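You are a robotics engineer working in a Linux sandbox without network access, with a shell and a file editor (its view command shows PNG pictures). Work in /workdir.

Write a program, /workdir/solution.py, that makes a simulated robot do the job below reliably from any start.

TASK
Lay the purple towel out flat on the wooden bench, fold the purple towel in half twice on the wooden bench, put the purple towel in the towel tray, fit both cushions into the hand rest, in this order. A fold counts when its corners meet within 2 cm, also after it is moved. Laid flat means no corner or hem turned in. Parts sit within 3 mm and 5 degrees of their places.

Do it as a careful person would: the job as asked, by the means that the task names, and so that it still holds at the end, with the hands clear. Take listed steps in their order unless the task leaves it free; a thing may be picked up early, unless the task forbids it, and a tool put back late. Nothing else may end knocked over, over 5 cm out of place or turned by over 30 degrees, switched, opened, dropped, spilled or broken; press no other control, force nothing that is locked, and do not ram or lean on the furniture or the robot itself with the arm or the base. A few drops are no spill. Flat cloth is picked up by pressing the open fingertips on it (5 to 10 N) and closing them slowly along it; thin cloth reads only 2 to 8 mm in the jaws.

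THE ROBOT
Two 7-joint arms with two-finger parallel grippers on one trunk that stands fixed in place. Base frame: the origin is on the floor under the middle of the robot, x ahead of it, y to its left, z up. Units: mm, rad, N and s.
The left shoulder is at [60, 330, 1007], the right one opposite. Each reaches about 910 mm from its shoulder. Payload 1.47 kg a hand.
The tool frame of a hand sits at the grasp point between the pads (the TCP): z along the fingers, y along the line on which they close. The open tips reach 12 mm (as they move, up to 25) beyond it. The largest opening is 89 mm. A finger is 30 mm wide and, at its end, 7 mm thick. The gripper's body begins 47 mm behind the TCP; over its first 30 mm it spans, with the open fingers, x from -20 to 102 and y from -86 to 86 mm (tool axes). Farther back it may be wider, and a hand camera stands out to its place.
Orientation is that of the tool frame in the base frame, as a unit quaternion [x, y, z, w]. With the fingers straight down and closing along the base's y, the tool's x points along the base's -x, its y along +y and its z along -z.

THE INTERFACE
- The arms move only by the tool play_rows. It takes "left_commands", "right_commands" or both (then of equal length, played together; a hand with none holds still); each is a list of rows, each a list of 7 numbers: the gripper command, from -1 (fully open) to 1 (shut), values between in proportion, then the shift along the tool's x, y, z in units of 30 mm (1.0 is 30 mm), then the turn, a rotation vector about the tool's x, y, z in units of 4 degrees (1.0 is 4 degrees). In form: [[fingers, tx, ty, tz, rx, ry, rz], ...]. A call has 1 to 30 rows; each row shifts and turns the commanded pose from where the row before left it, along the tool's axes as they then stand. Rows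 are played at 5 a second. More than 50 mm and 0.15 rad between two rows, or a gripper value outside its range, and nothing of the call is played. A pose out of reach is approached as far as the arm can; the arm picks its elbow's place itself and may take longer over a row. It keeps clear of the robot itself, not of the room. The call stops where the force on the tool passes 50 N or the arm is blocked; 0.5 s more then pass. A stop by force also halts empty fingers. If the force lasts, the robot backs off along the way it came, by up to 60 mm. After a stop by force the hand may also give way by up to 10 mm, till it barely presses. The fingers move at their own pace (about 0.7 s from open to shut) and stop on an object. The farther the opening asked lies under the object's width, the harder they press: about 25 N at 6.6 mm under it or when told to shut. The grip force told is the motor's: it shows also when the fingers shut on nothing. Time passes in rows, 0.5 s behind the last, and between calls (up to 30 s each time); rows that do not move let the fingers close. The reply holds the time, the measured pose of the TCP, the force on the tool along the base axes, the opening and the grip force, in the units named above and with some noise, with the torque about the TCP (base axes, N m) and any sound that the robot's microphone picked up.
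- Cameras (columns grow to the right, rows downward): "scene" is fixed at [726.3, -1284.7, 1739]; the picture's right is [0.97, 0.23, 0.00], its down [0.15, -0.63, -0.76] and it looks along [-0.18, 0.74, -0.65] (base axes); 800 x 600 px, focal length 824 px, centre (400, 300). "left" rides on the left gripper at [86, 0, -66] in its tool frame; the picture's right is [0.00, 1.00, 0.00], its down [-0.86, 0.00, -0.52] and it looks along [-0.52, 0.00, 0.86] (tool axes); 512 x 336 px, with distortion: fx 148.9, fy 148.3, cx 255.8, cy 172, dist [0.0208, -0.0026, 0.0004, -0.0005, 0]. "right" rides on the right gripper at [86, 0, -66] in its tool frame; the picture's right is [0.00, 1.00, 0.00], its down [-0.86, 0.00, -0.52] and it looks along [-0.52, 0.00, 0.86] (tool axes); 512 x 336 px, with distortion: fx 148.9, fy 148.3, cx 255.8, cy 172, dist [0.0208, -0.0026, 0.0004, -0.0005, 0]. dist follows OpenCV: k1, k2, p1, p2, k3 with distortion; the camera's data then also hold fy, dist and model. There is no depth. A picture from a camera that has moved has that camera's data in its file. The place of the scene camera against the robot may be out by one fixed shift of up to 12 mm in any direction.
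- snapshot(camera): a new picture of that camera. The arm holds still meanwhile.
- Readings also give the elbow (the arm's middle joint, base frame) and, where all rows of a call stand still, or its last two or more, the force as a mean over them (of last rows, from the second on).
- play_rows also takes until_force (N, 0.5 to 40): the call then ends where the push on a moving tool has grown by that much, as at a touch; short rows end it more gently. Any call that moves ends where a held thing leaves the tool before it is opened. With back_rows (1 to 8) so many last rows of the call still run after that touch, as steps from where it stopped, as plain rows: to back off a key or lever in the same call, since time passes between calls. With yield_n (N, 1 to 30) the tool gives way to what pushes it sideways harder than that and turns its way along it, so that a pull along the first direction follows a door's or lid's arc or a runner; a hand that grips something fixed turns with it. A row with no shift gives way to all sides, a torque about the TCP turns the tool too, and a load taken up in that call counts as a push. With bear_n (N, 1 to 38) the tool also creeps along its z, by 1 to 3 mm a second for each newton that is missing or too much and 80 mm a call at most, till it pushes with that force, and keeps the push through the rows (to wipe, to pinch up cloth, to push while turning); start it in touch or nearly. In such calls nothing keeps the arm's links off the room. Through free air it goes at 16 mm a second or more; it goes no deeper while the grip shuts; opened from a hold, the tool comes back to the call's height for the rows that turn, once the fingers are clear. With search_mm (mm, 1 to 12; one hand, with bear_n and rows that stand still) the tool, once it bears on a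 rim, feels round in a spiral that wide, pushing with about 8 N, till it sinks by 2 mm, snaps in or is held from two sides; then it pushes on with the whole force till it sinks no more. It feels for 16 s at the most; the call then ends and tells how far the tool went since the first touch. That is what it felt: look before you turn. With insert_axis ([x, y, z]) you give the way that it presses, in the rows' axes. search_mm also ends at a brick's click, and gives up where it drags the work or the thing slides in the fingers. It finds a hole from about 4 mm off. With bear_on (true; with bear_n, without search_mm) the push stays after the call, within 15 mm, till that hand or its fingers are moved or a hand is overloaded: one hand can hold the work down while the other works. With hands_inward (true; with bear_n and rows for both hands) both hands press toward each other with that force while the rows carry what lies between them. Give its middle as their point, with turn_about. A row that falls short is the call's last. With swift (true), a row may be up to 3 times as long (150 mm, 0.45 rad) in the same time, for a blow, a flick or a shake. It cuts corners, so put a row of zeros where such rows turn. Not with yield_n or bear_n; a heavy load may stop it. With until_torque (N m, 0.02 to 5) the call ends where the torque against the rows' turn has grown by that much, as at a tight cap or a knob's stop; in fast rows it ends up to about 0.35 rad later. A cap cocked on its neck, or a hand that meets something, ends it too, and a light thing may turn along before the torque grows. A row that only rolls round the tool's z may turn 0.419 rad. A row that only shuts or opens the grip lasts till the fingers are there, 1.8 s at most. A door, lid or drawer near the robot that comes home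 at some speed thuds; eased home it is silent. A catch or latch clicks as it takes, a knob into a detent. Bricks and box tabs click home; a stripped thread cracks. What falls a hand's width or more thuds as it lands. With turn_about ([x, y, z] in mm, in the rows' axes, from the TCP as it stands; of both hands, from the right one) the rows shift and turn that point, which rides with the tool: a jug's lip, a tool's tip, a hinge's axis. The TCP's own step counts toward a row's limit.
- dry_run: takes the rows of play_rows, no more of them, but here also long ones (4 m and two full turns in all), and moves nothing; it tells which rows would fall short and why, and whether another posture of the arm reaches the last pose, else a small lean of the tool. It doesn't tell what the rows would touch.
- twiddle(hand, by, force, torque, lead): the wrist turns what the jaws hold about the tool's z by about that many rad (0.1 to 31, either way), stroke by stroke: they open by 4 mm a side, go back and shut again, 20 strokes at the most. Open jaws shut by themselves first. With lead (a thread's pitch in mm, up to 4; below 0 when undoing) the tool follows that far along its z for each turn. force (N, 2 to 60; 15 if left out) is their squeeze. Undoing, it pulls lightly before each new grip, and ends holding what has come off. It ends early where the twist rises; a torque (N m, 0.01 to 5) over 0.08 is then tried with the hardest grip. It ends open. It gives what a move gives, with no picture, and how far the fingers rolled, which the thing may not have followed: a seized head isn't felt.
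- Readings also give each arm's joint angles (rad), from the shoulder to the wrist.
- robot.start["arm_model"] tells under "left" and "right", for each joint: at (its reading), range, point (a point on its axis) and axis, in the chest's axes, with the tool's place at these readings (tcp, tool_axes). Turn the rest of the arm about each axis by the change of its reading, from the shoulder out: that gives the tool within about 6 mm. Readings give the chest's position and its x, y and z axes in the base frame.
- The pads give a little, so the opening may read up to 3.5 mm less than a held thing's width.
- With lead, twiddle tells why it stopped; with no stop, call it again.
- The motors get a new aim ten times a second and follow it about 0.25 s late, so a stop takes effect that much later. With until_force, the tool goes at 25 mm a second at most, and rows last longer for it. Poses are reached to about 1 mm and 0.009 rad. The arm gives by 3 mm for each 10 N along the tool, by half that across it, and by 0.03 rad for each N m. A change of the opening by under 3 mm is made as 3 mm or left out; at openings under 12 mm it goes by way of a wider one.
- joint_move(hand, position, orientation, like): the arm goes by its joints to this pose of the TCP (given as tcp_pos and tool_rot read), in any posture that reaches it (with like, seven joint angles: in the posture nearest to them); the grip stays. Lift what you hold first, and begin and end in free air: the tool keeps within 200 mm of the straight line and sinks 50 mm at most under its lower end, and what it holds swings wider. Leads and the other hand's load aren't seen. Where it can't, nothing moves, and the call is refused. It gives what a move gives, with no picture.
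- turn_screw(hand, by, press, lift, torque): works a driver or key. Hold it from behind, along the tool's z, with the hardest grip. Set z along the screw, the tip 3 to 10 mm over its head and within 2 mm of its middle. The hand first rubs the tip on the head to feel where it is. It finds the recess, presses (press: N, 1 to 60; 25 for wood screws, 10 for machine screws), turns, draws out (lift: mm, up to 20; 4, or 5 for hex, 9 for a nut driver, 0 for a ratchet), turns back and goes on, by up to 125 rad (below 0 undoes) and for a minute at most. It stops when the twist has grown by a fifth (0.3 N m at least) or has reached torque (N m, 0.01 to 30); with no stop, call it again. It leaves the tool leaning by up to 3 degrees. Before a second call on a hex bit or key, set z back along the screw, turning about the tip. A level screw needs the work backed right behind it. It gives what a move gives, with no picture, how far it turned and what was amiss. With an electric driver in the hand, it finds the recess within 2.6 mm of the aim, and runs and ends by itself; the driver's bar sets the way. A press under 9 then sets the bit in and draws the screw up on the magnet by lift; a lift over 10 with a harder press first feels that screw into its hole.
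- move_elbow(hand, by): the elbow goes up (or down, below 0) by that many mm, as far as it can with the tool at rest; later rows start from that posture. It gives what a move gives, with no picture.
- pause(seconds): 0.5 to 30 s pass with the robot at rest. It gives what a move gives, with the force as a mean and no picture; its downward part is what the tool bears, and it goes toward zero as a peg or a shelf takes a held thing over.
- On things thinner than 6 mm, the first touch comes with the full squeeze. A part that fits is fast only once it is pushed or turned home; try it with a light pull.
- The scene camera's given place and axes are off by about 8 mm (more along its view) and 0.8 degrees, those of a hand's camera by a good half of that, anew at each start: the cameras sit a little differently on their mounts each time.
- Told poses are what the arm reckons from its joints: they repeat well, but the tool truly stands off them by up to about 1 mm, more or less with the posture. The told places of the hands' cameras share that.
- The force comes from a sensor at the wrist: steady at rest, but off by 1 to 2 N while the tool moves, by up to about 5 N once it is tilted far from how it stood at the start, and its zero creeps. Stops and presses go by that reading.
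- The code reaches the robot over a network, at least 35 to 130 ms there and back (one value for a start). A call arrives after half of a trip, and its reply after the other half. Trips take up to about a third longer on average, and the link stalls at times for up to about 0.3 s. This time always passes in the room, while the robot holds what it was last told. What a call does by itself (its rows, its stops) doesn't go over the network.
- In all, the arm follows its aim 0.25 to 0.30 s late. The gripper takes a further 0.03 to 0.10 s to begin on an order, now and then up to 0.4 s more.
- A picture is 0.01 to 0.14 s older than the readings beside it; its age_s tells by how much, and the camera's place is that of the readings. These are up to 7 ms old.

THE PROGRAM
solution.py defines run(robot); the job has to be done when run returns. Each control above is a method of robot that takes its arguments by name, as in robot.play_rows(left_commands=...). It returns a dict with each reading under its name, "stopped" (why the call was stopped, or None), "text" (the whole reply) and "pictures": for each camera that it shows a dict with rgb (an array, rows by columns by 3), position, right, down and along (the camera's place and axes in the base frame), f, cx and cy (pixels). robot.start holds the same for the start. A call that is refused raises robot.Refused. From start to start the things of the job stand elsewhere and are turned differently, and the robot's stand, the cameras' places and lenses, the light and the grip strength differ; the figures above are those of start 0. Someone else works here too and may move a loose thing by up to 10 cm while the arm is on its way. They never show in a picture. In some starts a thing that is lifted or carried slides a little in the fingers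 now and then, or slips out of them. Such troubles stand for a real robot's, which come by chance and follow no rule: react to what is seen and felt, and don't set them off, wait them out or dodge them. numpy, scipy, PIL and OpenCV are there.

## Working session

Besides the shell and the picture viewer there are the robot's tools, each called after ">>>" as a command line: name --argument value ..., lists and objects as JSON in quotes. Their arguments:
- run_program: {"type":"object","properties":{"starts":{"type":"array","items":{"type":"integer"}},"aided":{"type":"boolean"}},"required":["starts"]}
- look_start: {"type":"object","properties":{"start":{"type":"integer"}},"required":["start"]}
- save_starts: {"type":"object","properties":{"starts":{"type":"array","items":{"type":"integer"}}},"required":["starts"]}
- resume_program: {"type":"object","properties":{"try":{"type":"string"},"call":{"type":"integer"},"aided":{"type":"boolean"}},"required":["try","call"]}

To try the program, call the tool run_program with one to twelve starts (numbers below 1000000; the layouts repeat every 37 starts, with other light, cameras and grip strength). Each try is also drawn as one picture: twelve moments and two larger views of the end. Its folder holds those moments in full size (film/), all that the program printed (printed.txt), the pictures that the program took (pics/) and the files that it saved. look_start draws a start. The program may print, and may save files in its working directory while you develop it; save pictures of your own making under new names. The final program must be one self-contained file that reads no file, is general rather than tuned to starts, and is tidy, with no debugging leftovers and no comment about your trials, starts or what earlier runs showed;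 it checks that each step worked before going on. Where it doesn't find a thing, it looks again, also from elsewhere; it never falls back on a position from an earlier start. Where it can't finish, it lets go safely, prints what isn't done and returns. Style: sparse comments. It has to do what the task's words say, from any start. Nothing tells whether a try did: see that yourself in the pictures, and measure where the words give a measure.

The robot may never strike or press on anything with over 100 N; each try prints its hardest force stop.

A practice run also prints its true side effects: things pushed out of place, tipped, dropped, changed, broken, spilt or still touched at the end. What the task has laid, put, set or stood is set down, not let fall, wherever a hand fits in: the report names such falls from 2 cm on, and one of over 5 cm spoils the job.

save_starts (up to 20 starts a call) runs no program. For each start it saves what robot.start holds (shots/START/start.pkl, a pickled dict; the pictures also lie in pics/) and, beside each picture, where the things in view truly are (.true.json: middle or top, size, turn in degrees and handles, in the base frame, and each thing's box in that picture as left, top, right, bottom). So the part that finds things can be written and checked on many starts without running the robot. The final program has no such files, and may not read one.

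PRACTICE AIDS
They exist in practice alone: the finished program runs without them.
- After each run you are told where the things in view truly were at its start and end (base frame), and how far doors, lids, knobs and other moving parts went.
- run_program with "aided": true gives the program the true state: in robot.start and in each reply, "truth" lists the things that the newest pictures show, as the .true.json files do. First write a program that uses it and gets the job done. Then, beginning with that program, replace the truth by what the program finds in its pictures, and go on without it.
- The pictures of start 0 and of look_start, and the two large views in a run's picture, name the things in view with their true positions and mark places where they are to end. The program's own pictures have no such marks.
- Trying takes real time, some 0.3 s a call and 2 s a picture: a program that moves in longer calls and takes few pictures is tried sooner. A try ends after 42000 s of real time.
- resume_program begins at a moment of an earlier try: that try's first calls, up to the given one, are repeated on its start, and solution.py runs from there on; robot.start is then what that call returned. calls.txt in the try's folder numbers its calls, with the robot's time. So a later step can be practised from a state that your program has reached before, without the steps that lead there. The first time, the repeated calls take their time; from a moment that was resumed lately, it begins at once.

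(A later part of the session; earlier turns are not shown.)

View /workdir/view/a.png

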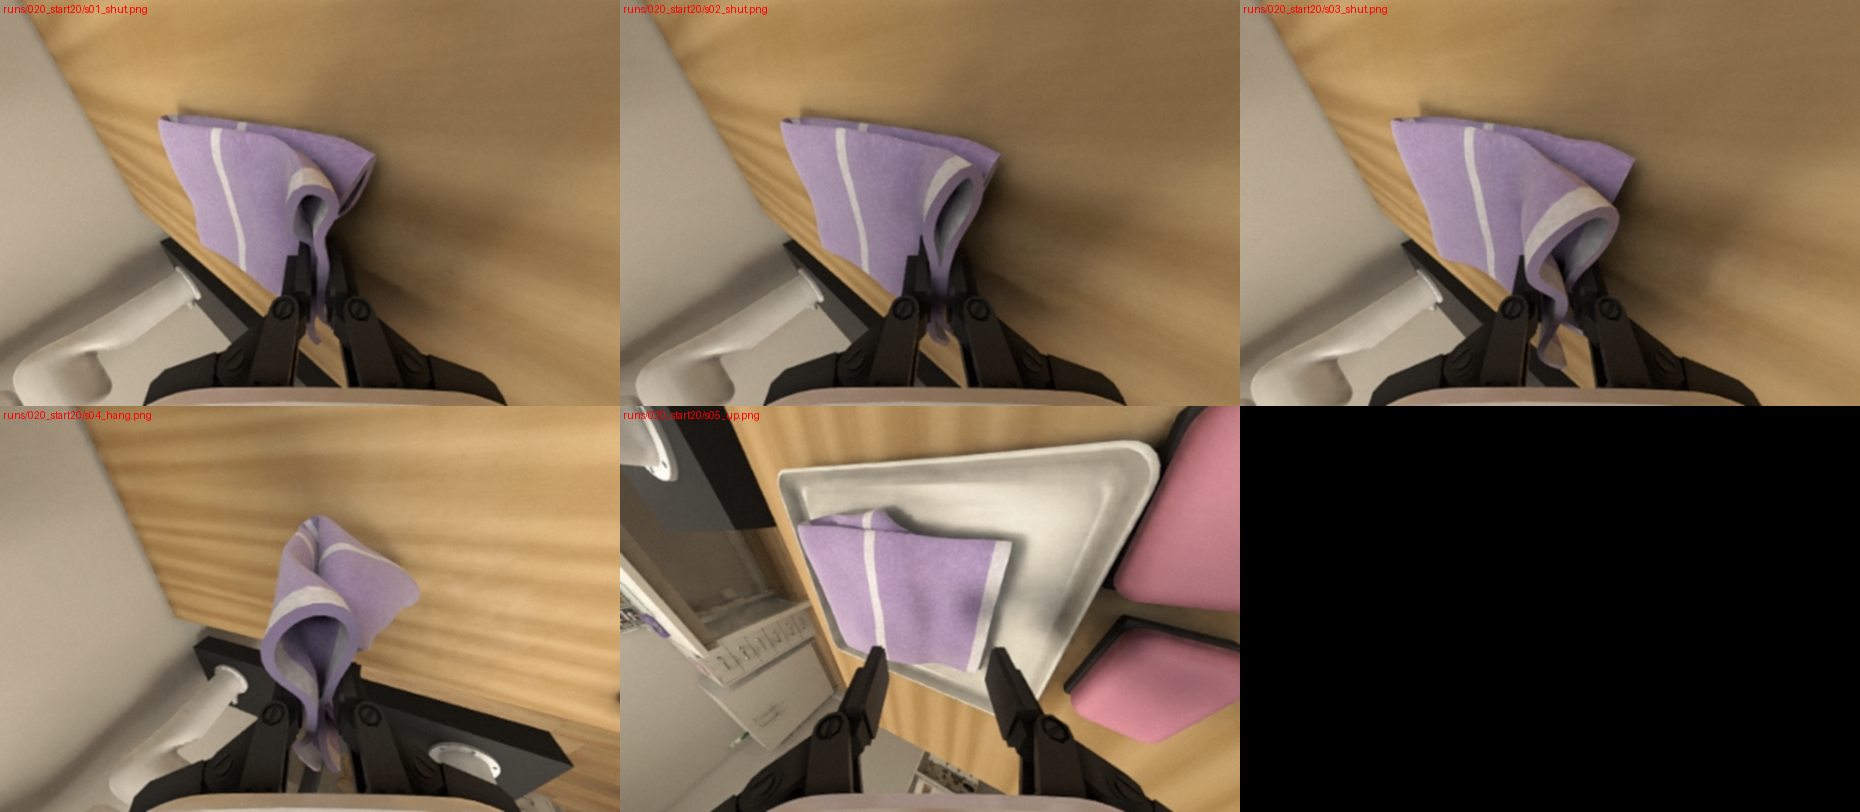

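```bash
cd /workdir && wc -l src/*.py dev/*.py && cat src/g_cloth.py
```

```text
  162 src/a_vision.py
   78 src/b_plan.py
   81 src/c_things.py
  134 src/c_towel.py
  172 src/d_arms.py
  105 src/f_cell.py
  219 src/g_cloth.py
  116 src/h_fold.py
  176 src/i_cushions.py
   12 dev/build.py
   34 dev/d.py
   25 dev/decide.py
    8 dev/e1.py
   28 dev/e2.py
   59 dev/e3.py
   30 dev/e4.py
   17 dev/e5.py
   15 dev/e6.py
   10 dev/e7.py
   46 dev/e8.py
   17 dev/e9.py
   30 dev/fing.py
   80 dev/fing2.py
   85 dev/hooks.py
  112 dev/lib0.py
   15 dev/mont.py
   13 dev/sc.py
   24 dev/sm.py
   19 dev/views.py
 1922 total


LONG, SHORT = 400.0, 280.0
SIDE = {"left": 1, "right": -1}


class Bite:
    """A pinch at the cloth's edge: the inner finger stands depth inside it, the outer one just off it."""

    def __init__(self, edge, inward, depth=38.0, lean=0.0):
        self.still, self.lean = inward, inward * lean
        self.opening = depth + 11
        self.start = edge + inward * (depth - self.opening / 2)
        self.spot = edge + inward * (depth - 2)
        self.turn = bearing(inward) + 90

    @classmethod
    def at_tip(cls, tip, astride):
        """A narrow tip is better taken from both sides."""
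        bite = cls(tip.point, -tip.out)
        if astride:
            bite.start = bite.spot = tip.point - P.get("astride", 15) * tip.out
            bite.still, bite.turn = np.zeros(2), bite.turn - 90
        return bite


class Cloth:
    """Finds the towel and lays it out flat."""

    def __init__(self, cell):
        self.cell = cell
        self.middle = np.array([460.0, 200.0])
        self.held_at = []
        self.missed = []
        self.heaped = True
        self.spreads = 0

    def look(self, layers=1):
        cell, height = self.cell, 380 if layers == 1 else 300
        for _ in range(5):
            aim = np.clip(self.middle, (420, -550), (600, 200))
            towel = towel_in(cell.look(HANDS[int(aim[1] < -130)], aim, height), cell.top + 5 * layers)
            if towel is None:
                self.middle, height = np.array([500.0, -400 if aim[1] > -130 else 100]), 400
                continue
            self.middle = (towel.line.min(0) + towel.line.max(0)) / 2
            if (np.abs(np.clip(self.middle, (420, -550), (600, 200)) - aim) < (60, 170)).all():
                note_towel(towel)  # dev
                return towel
        raise Unfinished("the towel is not in sight")

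    def pinch(self, bites, force=7, thickness=12):
        """Presses the open fingertips on the cloth and sweeps its edge up; lets go again unless every hand holds some."""
        cell, sides = self.cell, {hand: bite.still for hand, bite in bites.items()}
        for hand, bite in bites.items():
            cell.jaws[hand] = opening = bite.opening
        if cell.travel({hand: cell.over(b.start, thickness, b.turn, b.lean) for hand, b in bites.items()}):
            cell.grip(bites, *[opening] * 5, bear_n=force)
            note("press")  # dev
            cell.sweep(sides, opening, 0, bear_n=force)
            note("shut")  # dev
        missed = [bite.spot for hand, bite in bites.items() if not 2 < cell.width(hand) < 25]
        self.missed = self.missed[-3:] + missed if missed else []
        if missed:
            self.let_go(sides, opening)
        return not missed

    def holds(self, hands):
        return all(self.cell.width(hand) > 1.2 for hand in hands)

    def let_go(self, sides, opening=50):
        """Opens away from the side on which the cloth lies, and lifts."""
        self.cell.sweep(sides, min(map(self.cell.width, sides)), opening)
        self.cell.shift(sides, [0, 0, 70], 25)
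        note("released")  # dev

    def misses(self, tip):
        return sum(norm(tip.point - 25 * tip.out - spot) < 25 for spot in self.missed)

    def bite(self, tip):
        return Bite.at_tip(tip, tip.slant == 45 and (tip.grade < 0.3 and tip.angle < 82) != (self.misses(tip) % 2 == 1))

    def reaches(self, hand, tip):
        return slack(hand, self.cell.over(tip.point - 15 * tip.out, 60, 0)) > 15

    def lane(self, hand):
        """The right and the left end of the stretch along which one hand trails the towel."""
        y = self.cell.place[1]
        return np.array([[485, y - 185], [480, min(y + 200, 250 if hand == "left" else 130)]])

    def drag(self, towel, tip, lift=False):
        """Pulls the towel out by one tip; where there is no room for that, it is first carried back."""
        cell, bite = self.cell, self.bite(tip)
        hand = "left" if self.reaches("left", tip) and tip.point[1] > cell.place[1] - 200 else "right"
        lane = self.lane(hand)
        leftward = (lane[:, 1].mean() - towel.middle[1]) / 100 + tip.out[1] > 0
        origin, goal = lane if leftward else lane[::-1]
        room = min((goal - p) @ unit(goal - origin) for p in (towel.middle, bite.spot))
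        direct = room > 150 and tip.out @ unit(goal - origin) > -0.5 and towel.middle[1] > lane[0, 1] - 30 and not lift
        pull = unit(goal - (towel.middle if direct else origin))
        swing = wrap(bearing(pull) - bearing(tip.out))
        bite.turn += wrist_turns({hand: [(bite.spot, bite.turn), (goal, bite.turn + swing)]})[hand]
        note("drag", hand, bite.spot, goal, round(bite.turn), round(swing), bite.still.any(), direct)  # dev
        self.held_at, self.spreads = [], 0
        if not self.pinch({hand: bite}):
            return
        if direct:
            way = [(bite.spot + 0.15 * (goal - bite.spot), 60, 0.3), (goal - 40 * pull, 60, 1)]
        else:
            above = np.array([460, min(towel.middle[1], lane[1, 1])])
            way = [(above, 410, 0.5), (origin - (30, 0), 410, 1), (origin, 300, 1), (goal - 40 * pull, 50, 1)]
        cell.move({hand: [cell.stretched(hand, p, z, bite.turn + swing * part) for p, z, part in way + [(goal, 10, 1)]]}, 35)
        note("dragged")  # dev
        self.heaped = False
        self.held_at = [cell.at(hand)[:2] + pull * 20] if self.holds([hand]) and tip.grade > 0.3 else []
        self.middle = goal - 170 * pull
        self.let_go({hand: -pull * norm(bite.still)})

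    def trail(self, hand):
        """Lays the hanging towel down across the bench from the one hand that still holds it."""
        cell, other = self.cell, HANDS[hand == "left"]
        origin, goal = self.lane(hand)[::-SIDE[hand]]
        cell.jaws[other] = OPEN
        cell.move({other: cell.parked(other)})
        turn = cell.at(hand)[3]
        cell.move({hand: [cell.stretched(hand, origin, 330, turn), cell.over(goal, 10, turn)]}, 35)
        self.middle = (origin + goal) / 2
        self.let_go({hand: origin - goal})

    def spread(self, towel, tips):
        """Lifts a long hem by two places, pulls it taut and lays the towel down away from the robot."""
        cell, tips = self.cell, dict(zip(HANDS, tips))
        flips = (towel.middle - tips["left"].point) @ across(tips["left"].point - tips["right"].point) < 0
        bites, swings, stations = {}, {}, {}
        for hand, side in SIDE.items():
            tip, bite = tips[hand], bites.setdefault(hand, self.bite(tips[hand]))
            swings[hand] = wrap(side * (180 - tip.slant if flips else tip.slant) - bearing(tip.out)) + side * 2 * tip.slant * flips
            stations[hand] = [(bite.spot, bite.turn), (cell.place + (0, side * 140), bite.turn + swings[hand])]
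        for hand, extra in wrist_turns(stations).items():
            bites[hand].turn += extra
        note("spread", [(b.spot, round(b.turn), round(swings[h]), b.still.any(), tips[h].slant) for h, b in bites.items()], flips)  # dev
        self.held_at, self.spreads = [], self.spreads + 1
        if not self.pinch(bites):
            return

        def through(span, *stations, **options):
            cell.move({hand: [cell.over((x, y + side * span / 2), height, bites[hand].turn + swings[hand] * part,
                                        (-max(height - 35, 0) / 11, 0)) for x, y, height, part in stations]
                       for hand, side in SIDE.items()}, **options)
            return self.holds(HANDS)

        span = min(norm(bites["left"].spot - bites["right"].spot) + 5, LONG - 80)
        start, end, y = cell.place[0] - 210, cell.place[0] + 110, cell.place[1]
        # A hem held by one corner only is drawn toward that corner, so that its loose end trails out.
        toward = np.sign(tips["left"].slant - tips["right"].slant)
        last = np.clip(y + toward * (LONG - 50 - span) / 2, -span / 2 - 10, span / 2 + 10) if toward else y
        first = last - 90 * toward
        held = through(span, (start, first, SHORT + 10, 0.8), step=40)
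        note("lifted")  # dev
        held = held and through(span + 40 if toward else LONG - 35, (start, first, SHORT + 10, 0.8), step=5, until_force=3)
        note("taut")  # dev
        span = norm(cell.at("left")[:2] - cell.at("right")[:2]) - 6
        end = min(end, SHOULDER["left"][0] + np.sqrt(690 ** 2 - (SHOULDER["left"][1] - span / 2 + abs(last)) ** 2))
        if held:
            through(span, (start + 10, first, SHORT - 30, 0.9), (end - 75, last - 30 * toward, 35, 1), (end, last, 11, 1), step=25)
        note("laid")  # dev
        self.middle = cell.place
        holding = [hand for hand in HANDS if self.holds([hand])]
        if len(holding) == 1 and cell.at(holding[0])[2] > cell.top + 90:
            return self.trail(holding[0])
        outward = {hand: ray(side * tips[hand].slant) for hand, side in SIDE.items()}
        self.held_at = [cell.at(hand)[:2] + 25 * outward[hand] for hand in holding if tips[hand].slant == 45]
        self.let_go({hand: -outward[hand] * norm(bites[hand].still) for hand in HANDS})

    def just_held(self, tip):
        return max([1 - norm(tip.point - p) / 150 for p in self.held_at if norm(tip.point - p) < 45], default=0)

    def trust(self, tip):
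        return max(tip.grade, 0.4 * self.just_held(tip)) * 0.7 ** self.misses(tip)

    def best_edge(self, towel):
        """The two places on one long hem that promise the most, corners if possible; the left hand's first."""
        pairs = []
        for a, b in product(towel.tips, repeat=2):
            length, seen = norm(a.point - b.point), a.runs[a.long]
            if a.sure < 0.3 or not 250 < length < LONG + 15 or abs(seen - length) < 25 and seen < LONG - 30:
                continue
            score = self.trust(a) * max(self.trust(b), 0.5 * (seen > LONG - 30)) * min(length / 370, 1) ** 2
            pairs.append((score * a.points_at(b, 25) * (1 - b.sure * (1 - b.points_at(a, 35))), a, b))
        for a in towel.tips:
            if a.sure > 0.4 and 215 < a.runs[a.long] < LONG - 15:
                b = a.hem_end(towel.line, LONG if towel.area > 0.65 * LONG * SHORT else P.get("cap", 225))
                length = norm(a.point - b.point)
                pairs.append((self.trust(a) * 0.7 ** self.misses(b) * (length > 180) * (0.2 + length / 2000), a, b))
        best, choice = 0.13, None
        for score, *pair in pairs:
            a, b = sorted(pair, key=lambda tip: -tip.point[1])
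            if score > best and unit(a.point - b.point)[1] > 0.42 and all(map(self.reaches, HANDS, (a, b))):
                best, choice = score, (a, b)
        return choice

    def best_tip(self, towel):
        def merit(tip):
            if self.heaped and towel.area < 0.33 * LONG * SHORT:
                return (0.3 * tip.grade + (tip.point - towel.middle) @ ray(-15) / 100) * 0.7 ** self.misses(tip)
            return self.trust(tip) * (1 - 0.5 * self.just_held(tip)) + norm(tip.point - towel.middle) / 1000 * 0.7 ** self.misses(tip)
        tips = [tip for tip in towel.tips if any(self.reaches(hand, tip) for hand in HANDS)]
        if not tips:
            raise Unfinished("the towel is out of reach")
        return max(tips, key=merit)

    def open_up(self, towel):
        """One step toward flat; after several spreads in vain the towel is hung out by a corner."""
        stuck = self.spreads >= 5
        tips = None if stuck else self.best_edge(towel)
        if tips:
            self.spread(towel, tips)
        else:
            self.drag(towel, self.best_tip(towel), stuck)
```

```bash
cd /workdir && cat src/h_fold.py src/f_cell.py
```

```text
def flat(towel):
    """The corners of a towel that lies flat; a hem may be a little slack, but nothing may be turned in."""
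    return towel.shaped((LONG - 4, SHORT - 1), (15, 11), 8.5, 0.965)


class Folder(Cloth):
    """Folds the towel twice and lays it in its tray."""

    def fold(self, grips, depth, inset, layers, short):
        """Carries each corner in an arc to its mate; grips gives corner, mate and the lifted hem's way for each hand."""
        cell, bites = self.cell, {}
        for hand, (corner, mate, hem) in grips.items():
            bite = bites[hand] = Bite(corner + hem * inset, unit(mate - corner), depth, 2 * (layers - 1))
            bite.turn = wrist_turn(hand, bite.spot, bite.turn, near=bearing(-hem) if len(grips) == 2 else None)
        if not self.pinch(bites, 5 + 2 * layers, 8 + 4 * layers):
            return False

        def arc(goals, angles):
            return {hand: [cell.over(bite.spot + (goals[hand] - bite.spot) * (1 - np.cos(a)) / 2,
                                     0.4 * norm(goals[hand] - bite.spot) * np.sin(a) + layers * (3 + 10.5 * a / np.pi),
                                     bite.turn) for a in np.radians(angles)] for hand, bite in bites.items()}

        goals = {hand: mate + hem * inset - bites[hand].still * (depth + short) for hand, (_, mate, hem) in grips.items()}
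        cell.move(arc(goals, [22, 45, 68, 90]), 30)
        note("mid")  # dev
        for hand, (_, mate, hem) in grips.items():
            goals[hand] += corner_in(cell.picture(hand), cell.top + 4 * layers, mate, [bites[hand].still, -hem]) - mate
            keep("mid%d%s" % (layers, hand), (DEV["pic"], DEV["truth"], cell.mount[hand], mate, hem))  # dev
            note("mate", hand, mate, goals[hand] + bites[hand].still * (depth + short) - hem * inset)  # dev
        if len(goals) == 2:
            middle, along = (goals["left"] + goals["right"]) / 2, unit(goals["left"] - goals["right"])
            goals = {hand: middle + along * side * (LONG / 2 - inset + P.get("taut", 1)) for hand, side in SIDE.items()}
        cell.move(arc(goals, [112, 135, 158, 180]), 30)
        note("down")  # dev
        self.let_go({hand: -bite.still for hand, bite in bites.items()}, depth + 14)
        return True

    def fold_forward(self, corners):
        near_left, near_right, far_right, far_left = corners
        hem = unit(far_right - far_left)
        self.middle = (corners.mean(0) + corners[:2].mean(0)) / 2
        return self.fold({"left": (far_left, near_left, hem), "right": (far_right, near_right, -hem)}, 36, 18, 1, 2)

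    def fold_across(self, corners):
        near_left, near_right, _, far_left = corners
        self.middle = (corners.mean(0) + corners[1:3].mean(0)) / 2
        return self.fold({"left": (near_left, near_right, unit(far_left - near_left))}, 46, P.get("inset", 30), 2, 5)

    def scoop(self, pivot, inward, turn, depth):
        """Takes all layers: the inner finger stays on top of them while the outer one is rolled in along the bench."""
        cell, stations, openings = self.cell, [], np.arange(depth + 18, 25, -4.0)
        for opening in openings:
            lean = min(np.arcsin(20 / (opening + 7)), np.radians(35))
            tips = raised(pivot - inward * opening / 2 * np.cos(lean), cell.top - 1 + (7 + opening / 2) * np.sin(lean))
            at = pose(tips, turn, inward * np.degrees(lean))
            stations.append(shifted(at, -frame(at)[:, 2] * tip_length(opening)))
        cell.jaws["right"] = openings[0]
        if cell.travel({"right": shifted(stations[0], [0, 0, 25])}) and cell.move({"right": stations[0]}, 8):
            note("down")  # dev
            cell.trace("right", np.repeat(stations, 2, 0), np.repeat(openings, 2))
            cell.grip(["right"], 0)
        note("shut")  # dev
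        snap("right", "shut")  # dev
        return 9 < cell.width("right") < 30

    def carry(self, corners, tray):
        """Takes the folded towel by its open end and lays it along the tray, closed end first."""
        cell, middle, depth = self.cell, corners.mean(0), P.get("depth", 60)
        inward = unit(middle - corners[1:3].mean(0))
        aside = across(inward) * P.get("aside", 0)
        pivot = corners[1:3].mean(0) + inward * depth + aside
        back = ray(wrap(tray.turn, 180) + 180)
        turn, swing = bearing(inward) + 90, wrap(bearing(back) - bearing(inward))
        turn += wrist_turns({"right": [(pivot, turn), (tray.middle, turn + swing)]})["right"]
        self.middle = middle
        if not self.scoop(pivot, inward, turn, depth):
            return self.let_go({"right": inward}, depth + 12)
        spot, length = pivot - 10 * inward, LONG / 2 - depth + 10
        cell.move({"right": [cell.over(spot + inward * length * k, length * z + 15, turn, inward * lean)
                             for k, z, lean in ((0.15, 0.4, 35), (0.55, 0.9, 25), (0.65, 1.3, 20))]}, 30)
        note("hang")  # dev
        snap("right", "hang"), shot("left", "hang")  # dev
        goal = tray.middle + turned(spot - middle, swing) + 8 * back
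        way = [cell.over(goal + back * (length * k + drag), length * z + 13, turn + swing, back * lean)
               for k, drag, z, lean in ((0.8, 15, 1.32, 15), (0.8, 15, 0.92, 20), (0.25, 15, 0.32, 25), (0, 0, 0, 25))]
        cell.move({"right": way[:1]}, 30)
        note("above")  # dev
        if self.holds(["right"]):
            cell.move({"right": way[1:]}, 20)
            self.middle = tray.middle
        note("in")  # dev
        self.let_go({"right": back}, depth + 12)
        snap("right", "up")  # dev

    def stow(self):
        """Looks, then takes the next step that the towel's shape allows; a spoilt fold is opened again."""
        cell, folds, tray = self.cell, 0, None
        for _ in range(P.get("ops", 40)):
            if folds == 2 and tray is None:
                tray = cell.locate(tray_in, "towel tray", 330)[0]
            towel = self.look(2 ** folds)
            if folds == 2 and tray.gap(towel.middle) == 0:
                return True
            if folds == 2 and (corners := towel.shaped((203, 145), (14, 14), 12, 0.9)) is not None:
                self.carry(corners, tray)
            elif folds and (corners := towel.shaped((LONG + 2, 140), (18, 12), 12, 0.9)) is not None:
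                folds, tray = 1 + self.fold_across(corners), None
            elif folds:
                folds, self.held_at, self.spreads = 0, [], 5
            elif (corners := flat(towel)) is not None:
                folds += self.fold_forward(corners)
            else:
                self.open_up(towel)
        return False


OVERVIEWS = [(690, -430), (500, -480), (760, -250), (680, -640), (520, -220)]


class Unfinished(Exception):
    pass


class Cell(Arms):
    """The arms with their cameras, over the bench."""

    def __init__(self, robot):
        super().__init__(robot)
        self.mount = {hand: calibrate(robot.start["pictures"][hand]) for hand in HANDS}
        self.top = 750.0
        self.place = np.array([565.0, 50.0])

    def picture(self, hand):
        return View(self.robot.snapshot(camera=hand)["pictures"][hand], self.mount[hand])

    def over(self, xy, height, turn, lean=(0, 0)):
        """Pose with the shut fingertips at this height over the bench."""
        at = pose(raised(xy, self.top + height), turn, lean)
        return shifted(at, -frame(at)[:, 2] * tip_length(0))

    def stretched(self, hand, xy, height, turn):
        """Like over, but leaning away from the shoulder as far as it takes to get there."""
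        poses = [self.over(xy, height, turn, ray(heading(hand, xy)) * lean) for lean in range(0, 50, 4)]
        return next((at for at in poses if slack(hand, at) > 12), poses[-1])

    def viewpoint(self, hand, xy, height):
        """Pose from which the camera takes in the bench round a spot, with the arm neither folded nor stretched."""
        def tilted(tilt):
            at = pose(np.zeros(3), 0, (tilt, 0))
            ahead = height * np.tan(np.radians(max(12 - tilt, 0)))
            return shifted(at, raised(xy + (ahead, 0), self.top + height) - frame(at) @ LENS)

        def strain(at):
            return abs(at[4] - 12) + max(400 - norm(wrist(hand, at)[:2]), 0) + max(10 - slack(hand, at), 0)

        at = min(map(tilted, range(-12, 34, 3)), key=strain)
        while slack(hand, at) < 5:
            at = shifted(at, np.outer([-10, 0, 1.5], ray(heading(hand, at))).ravel())
        return at

    def parked(self, hand):
        return pose([450, 220, self.top + 400] if hand == "left" else [450, -400, self.top + 360], 0)

    def travel(self, goals, clear=130):
        """Goes to the goals by a way above all that stands on the bench; a hand with no goal parks."""
        goals = {hand: goals.get(hand, self.parked(hand)) for hand in HANDS}
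        rise, across_to = {}, {}
        for hand, goal in goals.items():
            rise[hand], across_to[hand] = self.at(hand), goal.copy()
            for at in (rise[hand], across_to[hand]):
                at[2] = max(at[2], self.top + clear)
        if max(rise[hand][2] - self.at(hand)[2] for hand in HANDS) > 10:
            self.move(rise)
        for hand in HANDS:
            self.raise_elbow(hand)
        if not self.move(across_to):
            return False
        for hand in HANDS:
            self.raise_elbow(hand)
        down = {hand: goal for hand, goal in goals.items() if goal[2] < across_to[hand][2]}
        return not down or self.move(down)

    def look(self, hand, xy, height):
        self.jaws = {hand: OPEN for hand in HANDS}
        self.travel({hand: self.viewpoint(hand, np.asarray(xy, float), height)})
        return self.picture(hand)

    def locate(self, finder, name, height, hint=None):
        """Looks for a thing, from elsewhere if need be, until it is seen lying right under the camera."""
        spots = list(OVERVIEWS)
        for _ in range(len(spots) + 6):
            if hint is None and not spots:
                break
            view = self.look("right", spots.pop(0), 360) if hint is None else self.look("right", hint, height)
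            box = finder(view, self.top)
            if box is not None and hint is not None and norm(box.middle - hint) < 12:
                return box, view
            hint = None if box is None else box.middle
        raise Unfinished(f"the {name} is not in sight")

    def survey(self):
        """Feels the bench's height at a bare spot, and chooses the place for the towel clear of the other things."""
        view = self.look("right", (560, -200), 370)
        plan = Plan(view, (330, -600), (800, 300), self.top + 15, 3.0)
        room = ndimage.distance_transform_edt(np.pad(closed(plan.wood, 2), 1))[1:-1, 1:-1] * plan.cell
        merit = 5 * np.minimum(room, 80) - norm(plan.xy - (510, -130))
        spot = plan.xy[np.unravel_index(merit.argmax(), merit.shape)]
        self.jaws["right"] = 0
        self.travel({"right": self.over(spot, 70, 0)})
        if self.move({"right": self.over(spot, -75, 0)}, 5, until_force=5):
            raise Unfinished("the bench was not felt")
        self.grip(["right"], *[0] * 5, bear_n=5)
        self.top = self.at("right")[2] - tip_length(0)
        note("survey", spot, round(self.top, 2))  # dev
        note("touch")  # dev
        things = opened(plan.grey | plan.pink | plan.gold, 2) & ~grown(opened(plan.purple, 1), 10) & (plan.xy[..., 1] < 0)
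        edge = max([plan.xy[blob][:, 1].max() for blob in blobs(things, 100)], default=-200)
        self.place[1] = np.clip(edge + 270, 0, 110)
        note("place", self.place, edge)  # dev
```

```bash
cd /workdir && cat src/c_towel.py
```

```text
class Tip:
    """A point of the towel's outline that sticks out; grade tells how much it looks like a flat corner."""

    def __init__(self, line, index):
        self.index = index
        self.point = line[index]
        arms = [line[(index + sign * np.arange(6, 40)) % len(line)] for sign in (-1, 1)]
        fits = [fit_line(arm) for arm in arms]
        self.hems = np.array([fit[1] for fit in fits])
        self.angle = np.degrees(np.arccos(np.clip(self.hems[0] @ self.hems[1], -1, 1)))
        self.out = across(unit(self.hems[0] - self.hems[1]))
        blunt = 20.0
        if 25 < self.angle < 150:
            apex = crossing(*fits[0][:2], *fits[1][:2])
            blunt = norm(line - apex).min()
            if blunt < 6:
                self.point = apex
        self.runs = [straight_run(line, index, sign) for sign in (-1, 1)]
        flaw = ((self.angle - 90) / 13) ** 2 + (max(blunt - 2.5, 0) / 2.5) ** 2
        flaw += sum((max(fit[2] - 0.35, 0) / 0.6) ** 2 for fit in fits)
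        self.grade = np.exp(-flaw / 2) * (0.4 + 0.6 * min(min(self.runs) / 90, 1))
        self.long, self.sure, self.slant = 0, 0.0, 45

    def read_stripes(self, spots, slopes, rim, band):
        """The long hem crosses the stripes, and how far off the first one lies tells a corner from the end of a fold."""
        near = slopes[norm(spots - self.point) < 135]
        votes = ((near @ self.hems.T) ** 2).sum(0)
        self.long = int(votes.argmax())
        self.sure = abs(votes[0] - votes[1]) / (votes.sum() + 4) * min(self.grade / 0.4, 1)
        sign = 2 * self.long - 1
        along, short = ((self.index + way * np.arange(140)) % len(rim) for way in (sign, -sign))
        first = 20 + np.argmax(np.r_[band[along[20:]], True])
        if rim[short[10:70]].mean() > 0.85:
            self.grade *= max(np.exp(-((first - 99) / 11) ** 2), 0.6 if first > 60 else 0.2)
        elif band[short[20:min(self.runs[1 - self.long], 100)]].any():
            self.grade *= 0.15
        else:
            self.grade *= max(np.exp(-((first - 90) / 8) ** 2), 0.45 if self.runs[self.long] < min(first, 95) else 0.15)

    def points_at(self, other, within):
        off = wrap(bearing(other.point - self.point) - bearing(self.hems[self.long]))
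        return np.exp(-(off / within) ** 2)

    def hem_end(self, line, most):
        """The farthest place at which the long hem lies single."""
        sign, run = 2 * self.long - 1, self.runs[self.long]
        kink = Tip(line, (self.index + sign * run) % len(line))
        bend = 180 - kink.angle if kink.hems.sum(0) @ kink.out < 0 else 0
        clear = run - 35 if bend < 50 else max(run - 35 - 45 / np.tan(np.radians(max(180 - 2 * bend, 5))), 2 * run - 425)
        end = Tip(line, (self.index + sign * int(min(clear, most))) % len(line))
        end.out, end.slant, end.grade = unit(end.out + 0.3 * self.hems[self.long]), 17, 0.4
        return end


def straight_run(line, index, sign):
    """How far the outline goes on from a point without a kink."""
    ahead = line[(index + sign * np.arange(4, min(len(line), 470))) % len(line)]
    heading = np.unwrap(bearing(ahead[14:] - ahead[:-14]), period=360)
    kinks = np.flatnonzero((np.abs(heading[14:] - heading[:-14]) > 19) | (np.abs(heading[14:] - heading[0]) > 40))
    return 4 + (kinks[0] + 21 if len(kinks) else len(ahead))


class Towel:
    """The towel as one picture shows it from above."""

    def __init__(self, plan, mask, pale):
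        self.plan, self.mask, self.pale = plan, mask, pale
        self.line = plan.outline(mask)
        self.middle = plan.xy[mask].mean(0)
        self.area = mask.sum() * plan.cell ** 2
        turn = wrap(bearing(np.roll(self.line, -13, 0) - self.line) - bearing(self.line - np.roll(self.line, 13, 0)))
        peaks = np.flatnonzero((turn == ndimage.maximum_filter1d(turn, 31, mode="wrap")) & (turn > 30))
        self.tips = [Tip(self.line, k) for k in peaks]
        slopes = np.stack(np.gradient(ndimage.gaussian_filter(pale.astype(float), 2)), -1)[mask]
        inward = across(unit(np.roll(self.line, -5, 0) - np.roll(self.line, 5, 0)))
        rim, band = (plan.at(pale, self.line + depth * inward) > 0.5 for depth in (6, 14))
        for tip in self.tips:
            tip.read_stripes(plan.xy[mask], slopes, rim, band)

    def quad(self):
        """Near left, near right, far right and far left corner, and how far the outline strays from that figure."""
        line = self.line
        ends = [np.argmax(line @ ray(way)) for way in (135, -135, -45, 45)]
        sides = [line[(a + np.arange((b - a) % len(line))) % len(line)] for a, b in zip(ends, np.roll(ends, -1))]
        if min(len(side) for side in sides) < 70:
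            return line[ends], np.inf
        corners = np.array([crossing(*fit_line(sides[k - 1][-90:-8])[:2], *fit_line(sides[k][8:90])[:2]) for k in range(4)])
        bows = [np.abs((side - a) @ across(unit(b - a))).max() for side, a, b in zip(sides, corners, np.roll(corners, -1, 0))]
        return corners, max(0.6 * max(bows), max(norm(line - corner).min() for corner in corners))

    def shaped(self, size, within, flaw, fill):
        """The corners, if the outline is a rectangle of that size (across and along the robot's view)."""
        corners, stray = self.quad()
        sides = norm(corners - np.roll(corners, -1, 0))
        note("sides", sides, round(stray, 1), round(self.area / np.prod(size), 2))  # dev
        fits = (np.abs(sides - np.tile(size, 2)) < np.tile(within, 2)).all()
        return corners if fits and stray < flaw and self.area > fill * np.prod(size) else None


def cloth_masks(plan):
    """Where the plan shows the towel, and where its stripes."""
    core = opened(plan.purple, 2)
    level = np.median(plan.light[core]) if core.any() else 0
    pale = plan.seen & (plan.blue > 0.15) & (plan.red < -0.05) & (plan.blue < 0.42) & (plan.light > level - 0.15)
    dyed = plan.seen & (plan.blue > 0.25) & (plan.red < 0.09) & (plan.light > level - 1.1)
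    mask = closed(opened((pale & grown(core, 26)) | (dyed & grown(core, 6)), 1), 2)
    return mask, opened(pale & mask & (plan.red < -0.1), 2)


def towel_in(view, z, low=(150, -800), high=(1000, 750)):
    rough = Plan(view, low, high, z, 4.0)
    parts = blobs(closed(opened(rough.purple, 1), 5), 300)
    if not parts:
        return None
    spots = rough.xy[parts[0]]
    plan = Plan(view, spots.min(0) - 50, spots.max(0) + 50, z)
    mask, pale = cloth_masks(plan)
    mask = ndimage.binary_fill_holes(blobs(mask, 1)[0])
    return Towel(plan, mask, pale & mask)


def corner_in(view, z, guess, outs):
    """The towel's corner near a guess, from the reach of its two hems; the guess if they are not plain to see."""
    plan = Plan(view, guess - 60, guess + 60, z)
    offsets = (plan.xy[cloth_masks(plan)[0]] - guess) @ np.transpose(outs)
    reach = []
    for out, along in (offsets.T, offsets.T[::-1]):
        band = out[(along > -34) & (along < -14) & (out < 30)]
        if len(band) < 300:
            return guess
        reach.append(np.sort(band)[-60] + 2.5)
    return guess + np.linalg.solve(outs, reach) if np.abs(reach).max() < 22 else guess
```

```bash
cd /workdir && cat src/d_arms.py
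```

```text
def pose(point, turn, lean=(0, 0)):
    """TCP, bearing of the camera side, and the fingers' lean from straight down (degrees toward x and y)."""
    return np.r_[point, turn, lean].astype(float)


def frame(at):
    lean = Rotation.from_rotvec([at[5], -at[4], 0], degrees=True)
    return (lean * Rotation.from_euler("xz", [180, at[3]], degrees=True)).as_matrix()


def shifted(at, by):
    return at + np.r_[by, np.zeros(6 - len(by))]


def tip_length(opening):
    return float(np.interp(opening, [0, 20, 40, 60, 89], [24.4, 25, 24, 20.9, 12.1]))


def heading(hand, point):
    return bearing(np.asarray(point)[:2] - SHOULDER[hand][:2])


def wrist_turn(hand, point, turn, period=180, near=None):
    """The equivalent turn that is nearest to the middle of the wrist's range."""
    near = heading(hand, point) if near is None else near
    return near + wrap(turn - near, period)


def wrist_turns(grips):
    """Half turns to add to each hand's (point, turn) stations, to spare the wrists and keep the cameras apart."""
    def strain(extra):
        ways = [[(np.asarray(p), t + e) for p, t in way] for way, e in zip(grips.values(), extra)]
        worst = [max(abs(t - heading(hand, p)) for p, t in way) for hand, way in zip(grips, ways)]
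        cost = sum(w + 10 * max(w - 125, 0) for w in worst)
        for (p, t), (q, u) in zip(*ways) if len(ways) == 2 else ():
            cost += 3 * max(150 - norm(p + 90 * ray(t) - q - 90 * ray(u)), 0)
        return cost
    return dict(zip(grips, min(product(range(-540, 541, 180), repeat=len(grips)), key=strain)))


def wrist(hand, at):
    """The wrist's place, seen from the shoulder."""
    return at[:3] - 247 * frame(at)[:, 2] - SHOULDER[hand]


def slack(hand, at):
    """How much of the arm's length is left at this pose."""
    axis, reach = frame(at)[:, 2], wrist(hand, at)
    along = reach @ axis
    return 630 - np.hypot(along, norm(reach - along * axis) - 76)


class Arms:
    def __init__(self, robot):
        self.robot = robot
        self.state = robot.start
        self.model = robot.start["arm_model"]
        self.jaws = {hand: OPEN for hand in HANDS}

    def read(self, hand, name):
        return np.array(self.state[f"{hand}_{name}"], float)

    def at(self, hand):
        point = self.read(hand, "tcp_pos")
        axes = Rotation.from_quat(self.read(hand, "tool_rot")).as_matrix()
        lean = unit(axes[:2, 2]) * np.degrees(np.arccos(np.clip(-axes[2, 2], -1, 1)))
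        upright = Rotation.from_rotvec([-lean[1], lean[0], 0], degrees=True).as_matrix() @ axes
        roll = np.degrees(self.read(hand, "joint angles")[6]) * (1 if hand == "left" else -1)
        return pose(point, wrist_turn(hand, point, bearing(upright[:, 0]), 360, heading(hand, point) + roll), lean)

    def swivel(self, hand):
        """Degrees by which the elbow has swung out of the arm's upright plane."""
        axis = unit(wrist(hand, self.at(hand)))
        side = unit(np.cross(axis, [0, 0, 1]))
        elbow = self.read(hand, "elbow") - SHOULDER[hand]
        return abs(bearing([elbow @ np.cross(side, axis), elbow @ side]))

    def posture(self, hand, at):
        """Joint angles for a pose with the elbow on top."""
        model = {key: np.array(value) for key, value in self.model[hand].items()}

        def misfit(angles):
            point, axes = model["tcp"], model["tool_axes"].T
            turns = Rotation.from_rotvec(model["axis"] * (angles - model["at"])[:, None]).as_matrix()
            for turn, pivot in zip(turns[::-1], model["point"][::-1]):
                point, axes = turn @ (point - pivot) + pivot, turn @ axes
            return np.r_[point + (0, 0, SHOULDER[hand][2]) - at[:3], 300 * (axes - frame(at)).ravel(), 50 * angles[2]]

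        side, way = 1 if hand == "left" else -1, heading(hand, at)
        return least_squares(misfit, np.radians([-side * way, 15, 0, 100, 0, 70, side * (at[3] - way)])).x

    def raise_elbow(self, hand):
        """Brings the arm back into its upright plane; for free air only."""
        if self.swivel(hand) > 12 or abs(self.read(hand, "joint angles")[2]) > 0.35:
            note("raise", hand, round(self.swivel(hand)))  # dev
            try:
                self.state = self.robot.joint_move(
                    hand=hand, position=self.read(hand, "tcp_pos").tolist(),
                    orientation=self.read(hand, "tool_rot").tolist(), like=self.posture(hand, self.at(hand)).tolist())
            except self.robot.Refused:
                self.state = self.robot.move_elbow(hand=hand, by=250)
                note("refused", hand)  # dev

    def play(self, rows, **options):
        self.state = self.robot.play_rows(**{f"{hand}_commands": rows[hand] for hand in rows}, **options)
        return not self.state["stopped"]

    def row(self, hand, start=None, end=None):
        step = np.zeros(6)
        if start is not None:
            axes = frame(start)
            step[:3] = axes.T @ (end[:3] - start[:3]) / 30
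            step[3:] = Rotation.from_matrix(axes.T @ frame(end)).as_rotvec(degrees=True) / 4
        return [float(np.clip(1 - 2 * self.jaws[hand] / OPEN, -1, 1))] + step.tolist()

    def move(self, ways, step=45, **options):
        """Takes the hands together through their poses; False if something stopped them."""
        ways = {hand: np.vstack([self.at(hand), way]) for hand, way in ways.items()}
        legs = np.abs(np.diff(list(ways.values()), axis=1))
        cost = np.maximum(norm(legs[..., :3]) / step, (legs[..., 3] + norm(legs[..., 4:])) / 7.5).max(0)
        clock = np.r_[0, np.cumsum(np.maximum(np.ceil(cost), 1))]
        ticks = np.arange(clock[-1] + 1)
        ways = {hand: np.stack([np.interp(ticks, clock, c) for c in way.T], -1) for hand, way in ways.items()}
        first = 0
        while first < len(ticks) - 1:
            low = [hand for hand in ways if self.swivel(hand) > 30]
            for hand in low:
                note("swivel", hand, self.swivel(hand), self.at(hand))  # dev
                self.state = self.robot.move_elbow(hand=hand, by=250)
            count = 5 if any(self.swivel(hand) > 30 for hand in low) else 30
            parts = {hand: way[first:first + count + 1] for hand, way in ways.items()}
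            if not self.play({h: [self.row(h, a, b) for a, b in zip(p, p[1:])] for h, p in parts.items()}, **options):
                return False
            first += count
        return True

    def trace(self, hand, stations, openings):
        """One row for each pose, with its own opening."""
        rows = []
        for start, end, self.jaws[hand] in zip([self.at(hand), *stations], stations, openings):
            rows.append(self.row(hand, start, end))
        return self.play({hand: rows})

    def shift(self, hands, by, step=45, **options):
        return self.move({hand: shifted(self.at(hand), by) for hand in hands}, step, **options)

    def grip(self, hands, *openings, **options):
        rows = {hand: [] for hand in hands}
        for opening in openings:
            for hand in hands:
                self.jaws[hand] = opening
                rows[hand].append(self.row(hand))
        return self.play(rows, **options)

    def sweep(self, still, start, end, **options):
        """Opens or shuts the jaws step by step, while the finger on the given side stays where it is."""
        stages = np.linspace(max(start, 4), max(end, 4), 5)
        rows = {}
        for hand, side in still.items():
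            at = self.at(hand)
            axis = frame(at)[:, 1]
            step = shifted(at, axis * np.sign(axis[:2] @ side) * (stages[0] - stages[1]) / 2)
            rows[hand] = []
            for k, opening in enumerate([start, *stages[1:-1], end]):
                self.jaws[hand] = opening
                rows[hand].append(self.row(hand, at, step) if k < 4 else self.row(hand))
        return self.play(rows, **options)

    def width(self, hand):
        return float(self.read(hand, "gripper_width"))
```

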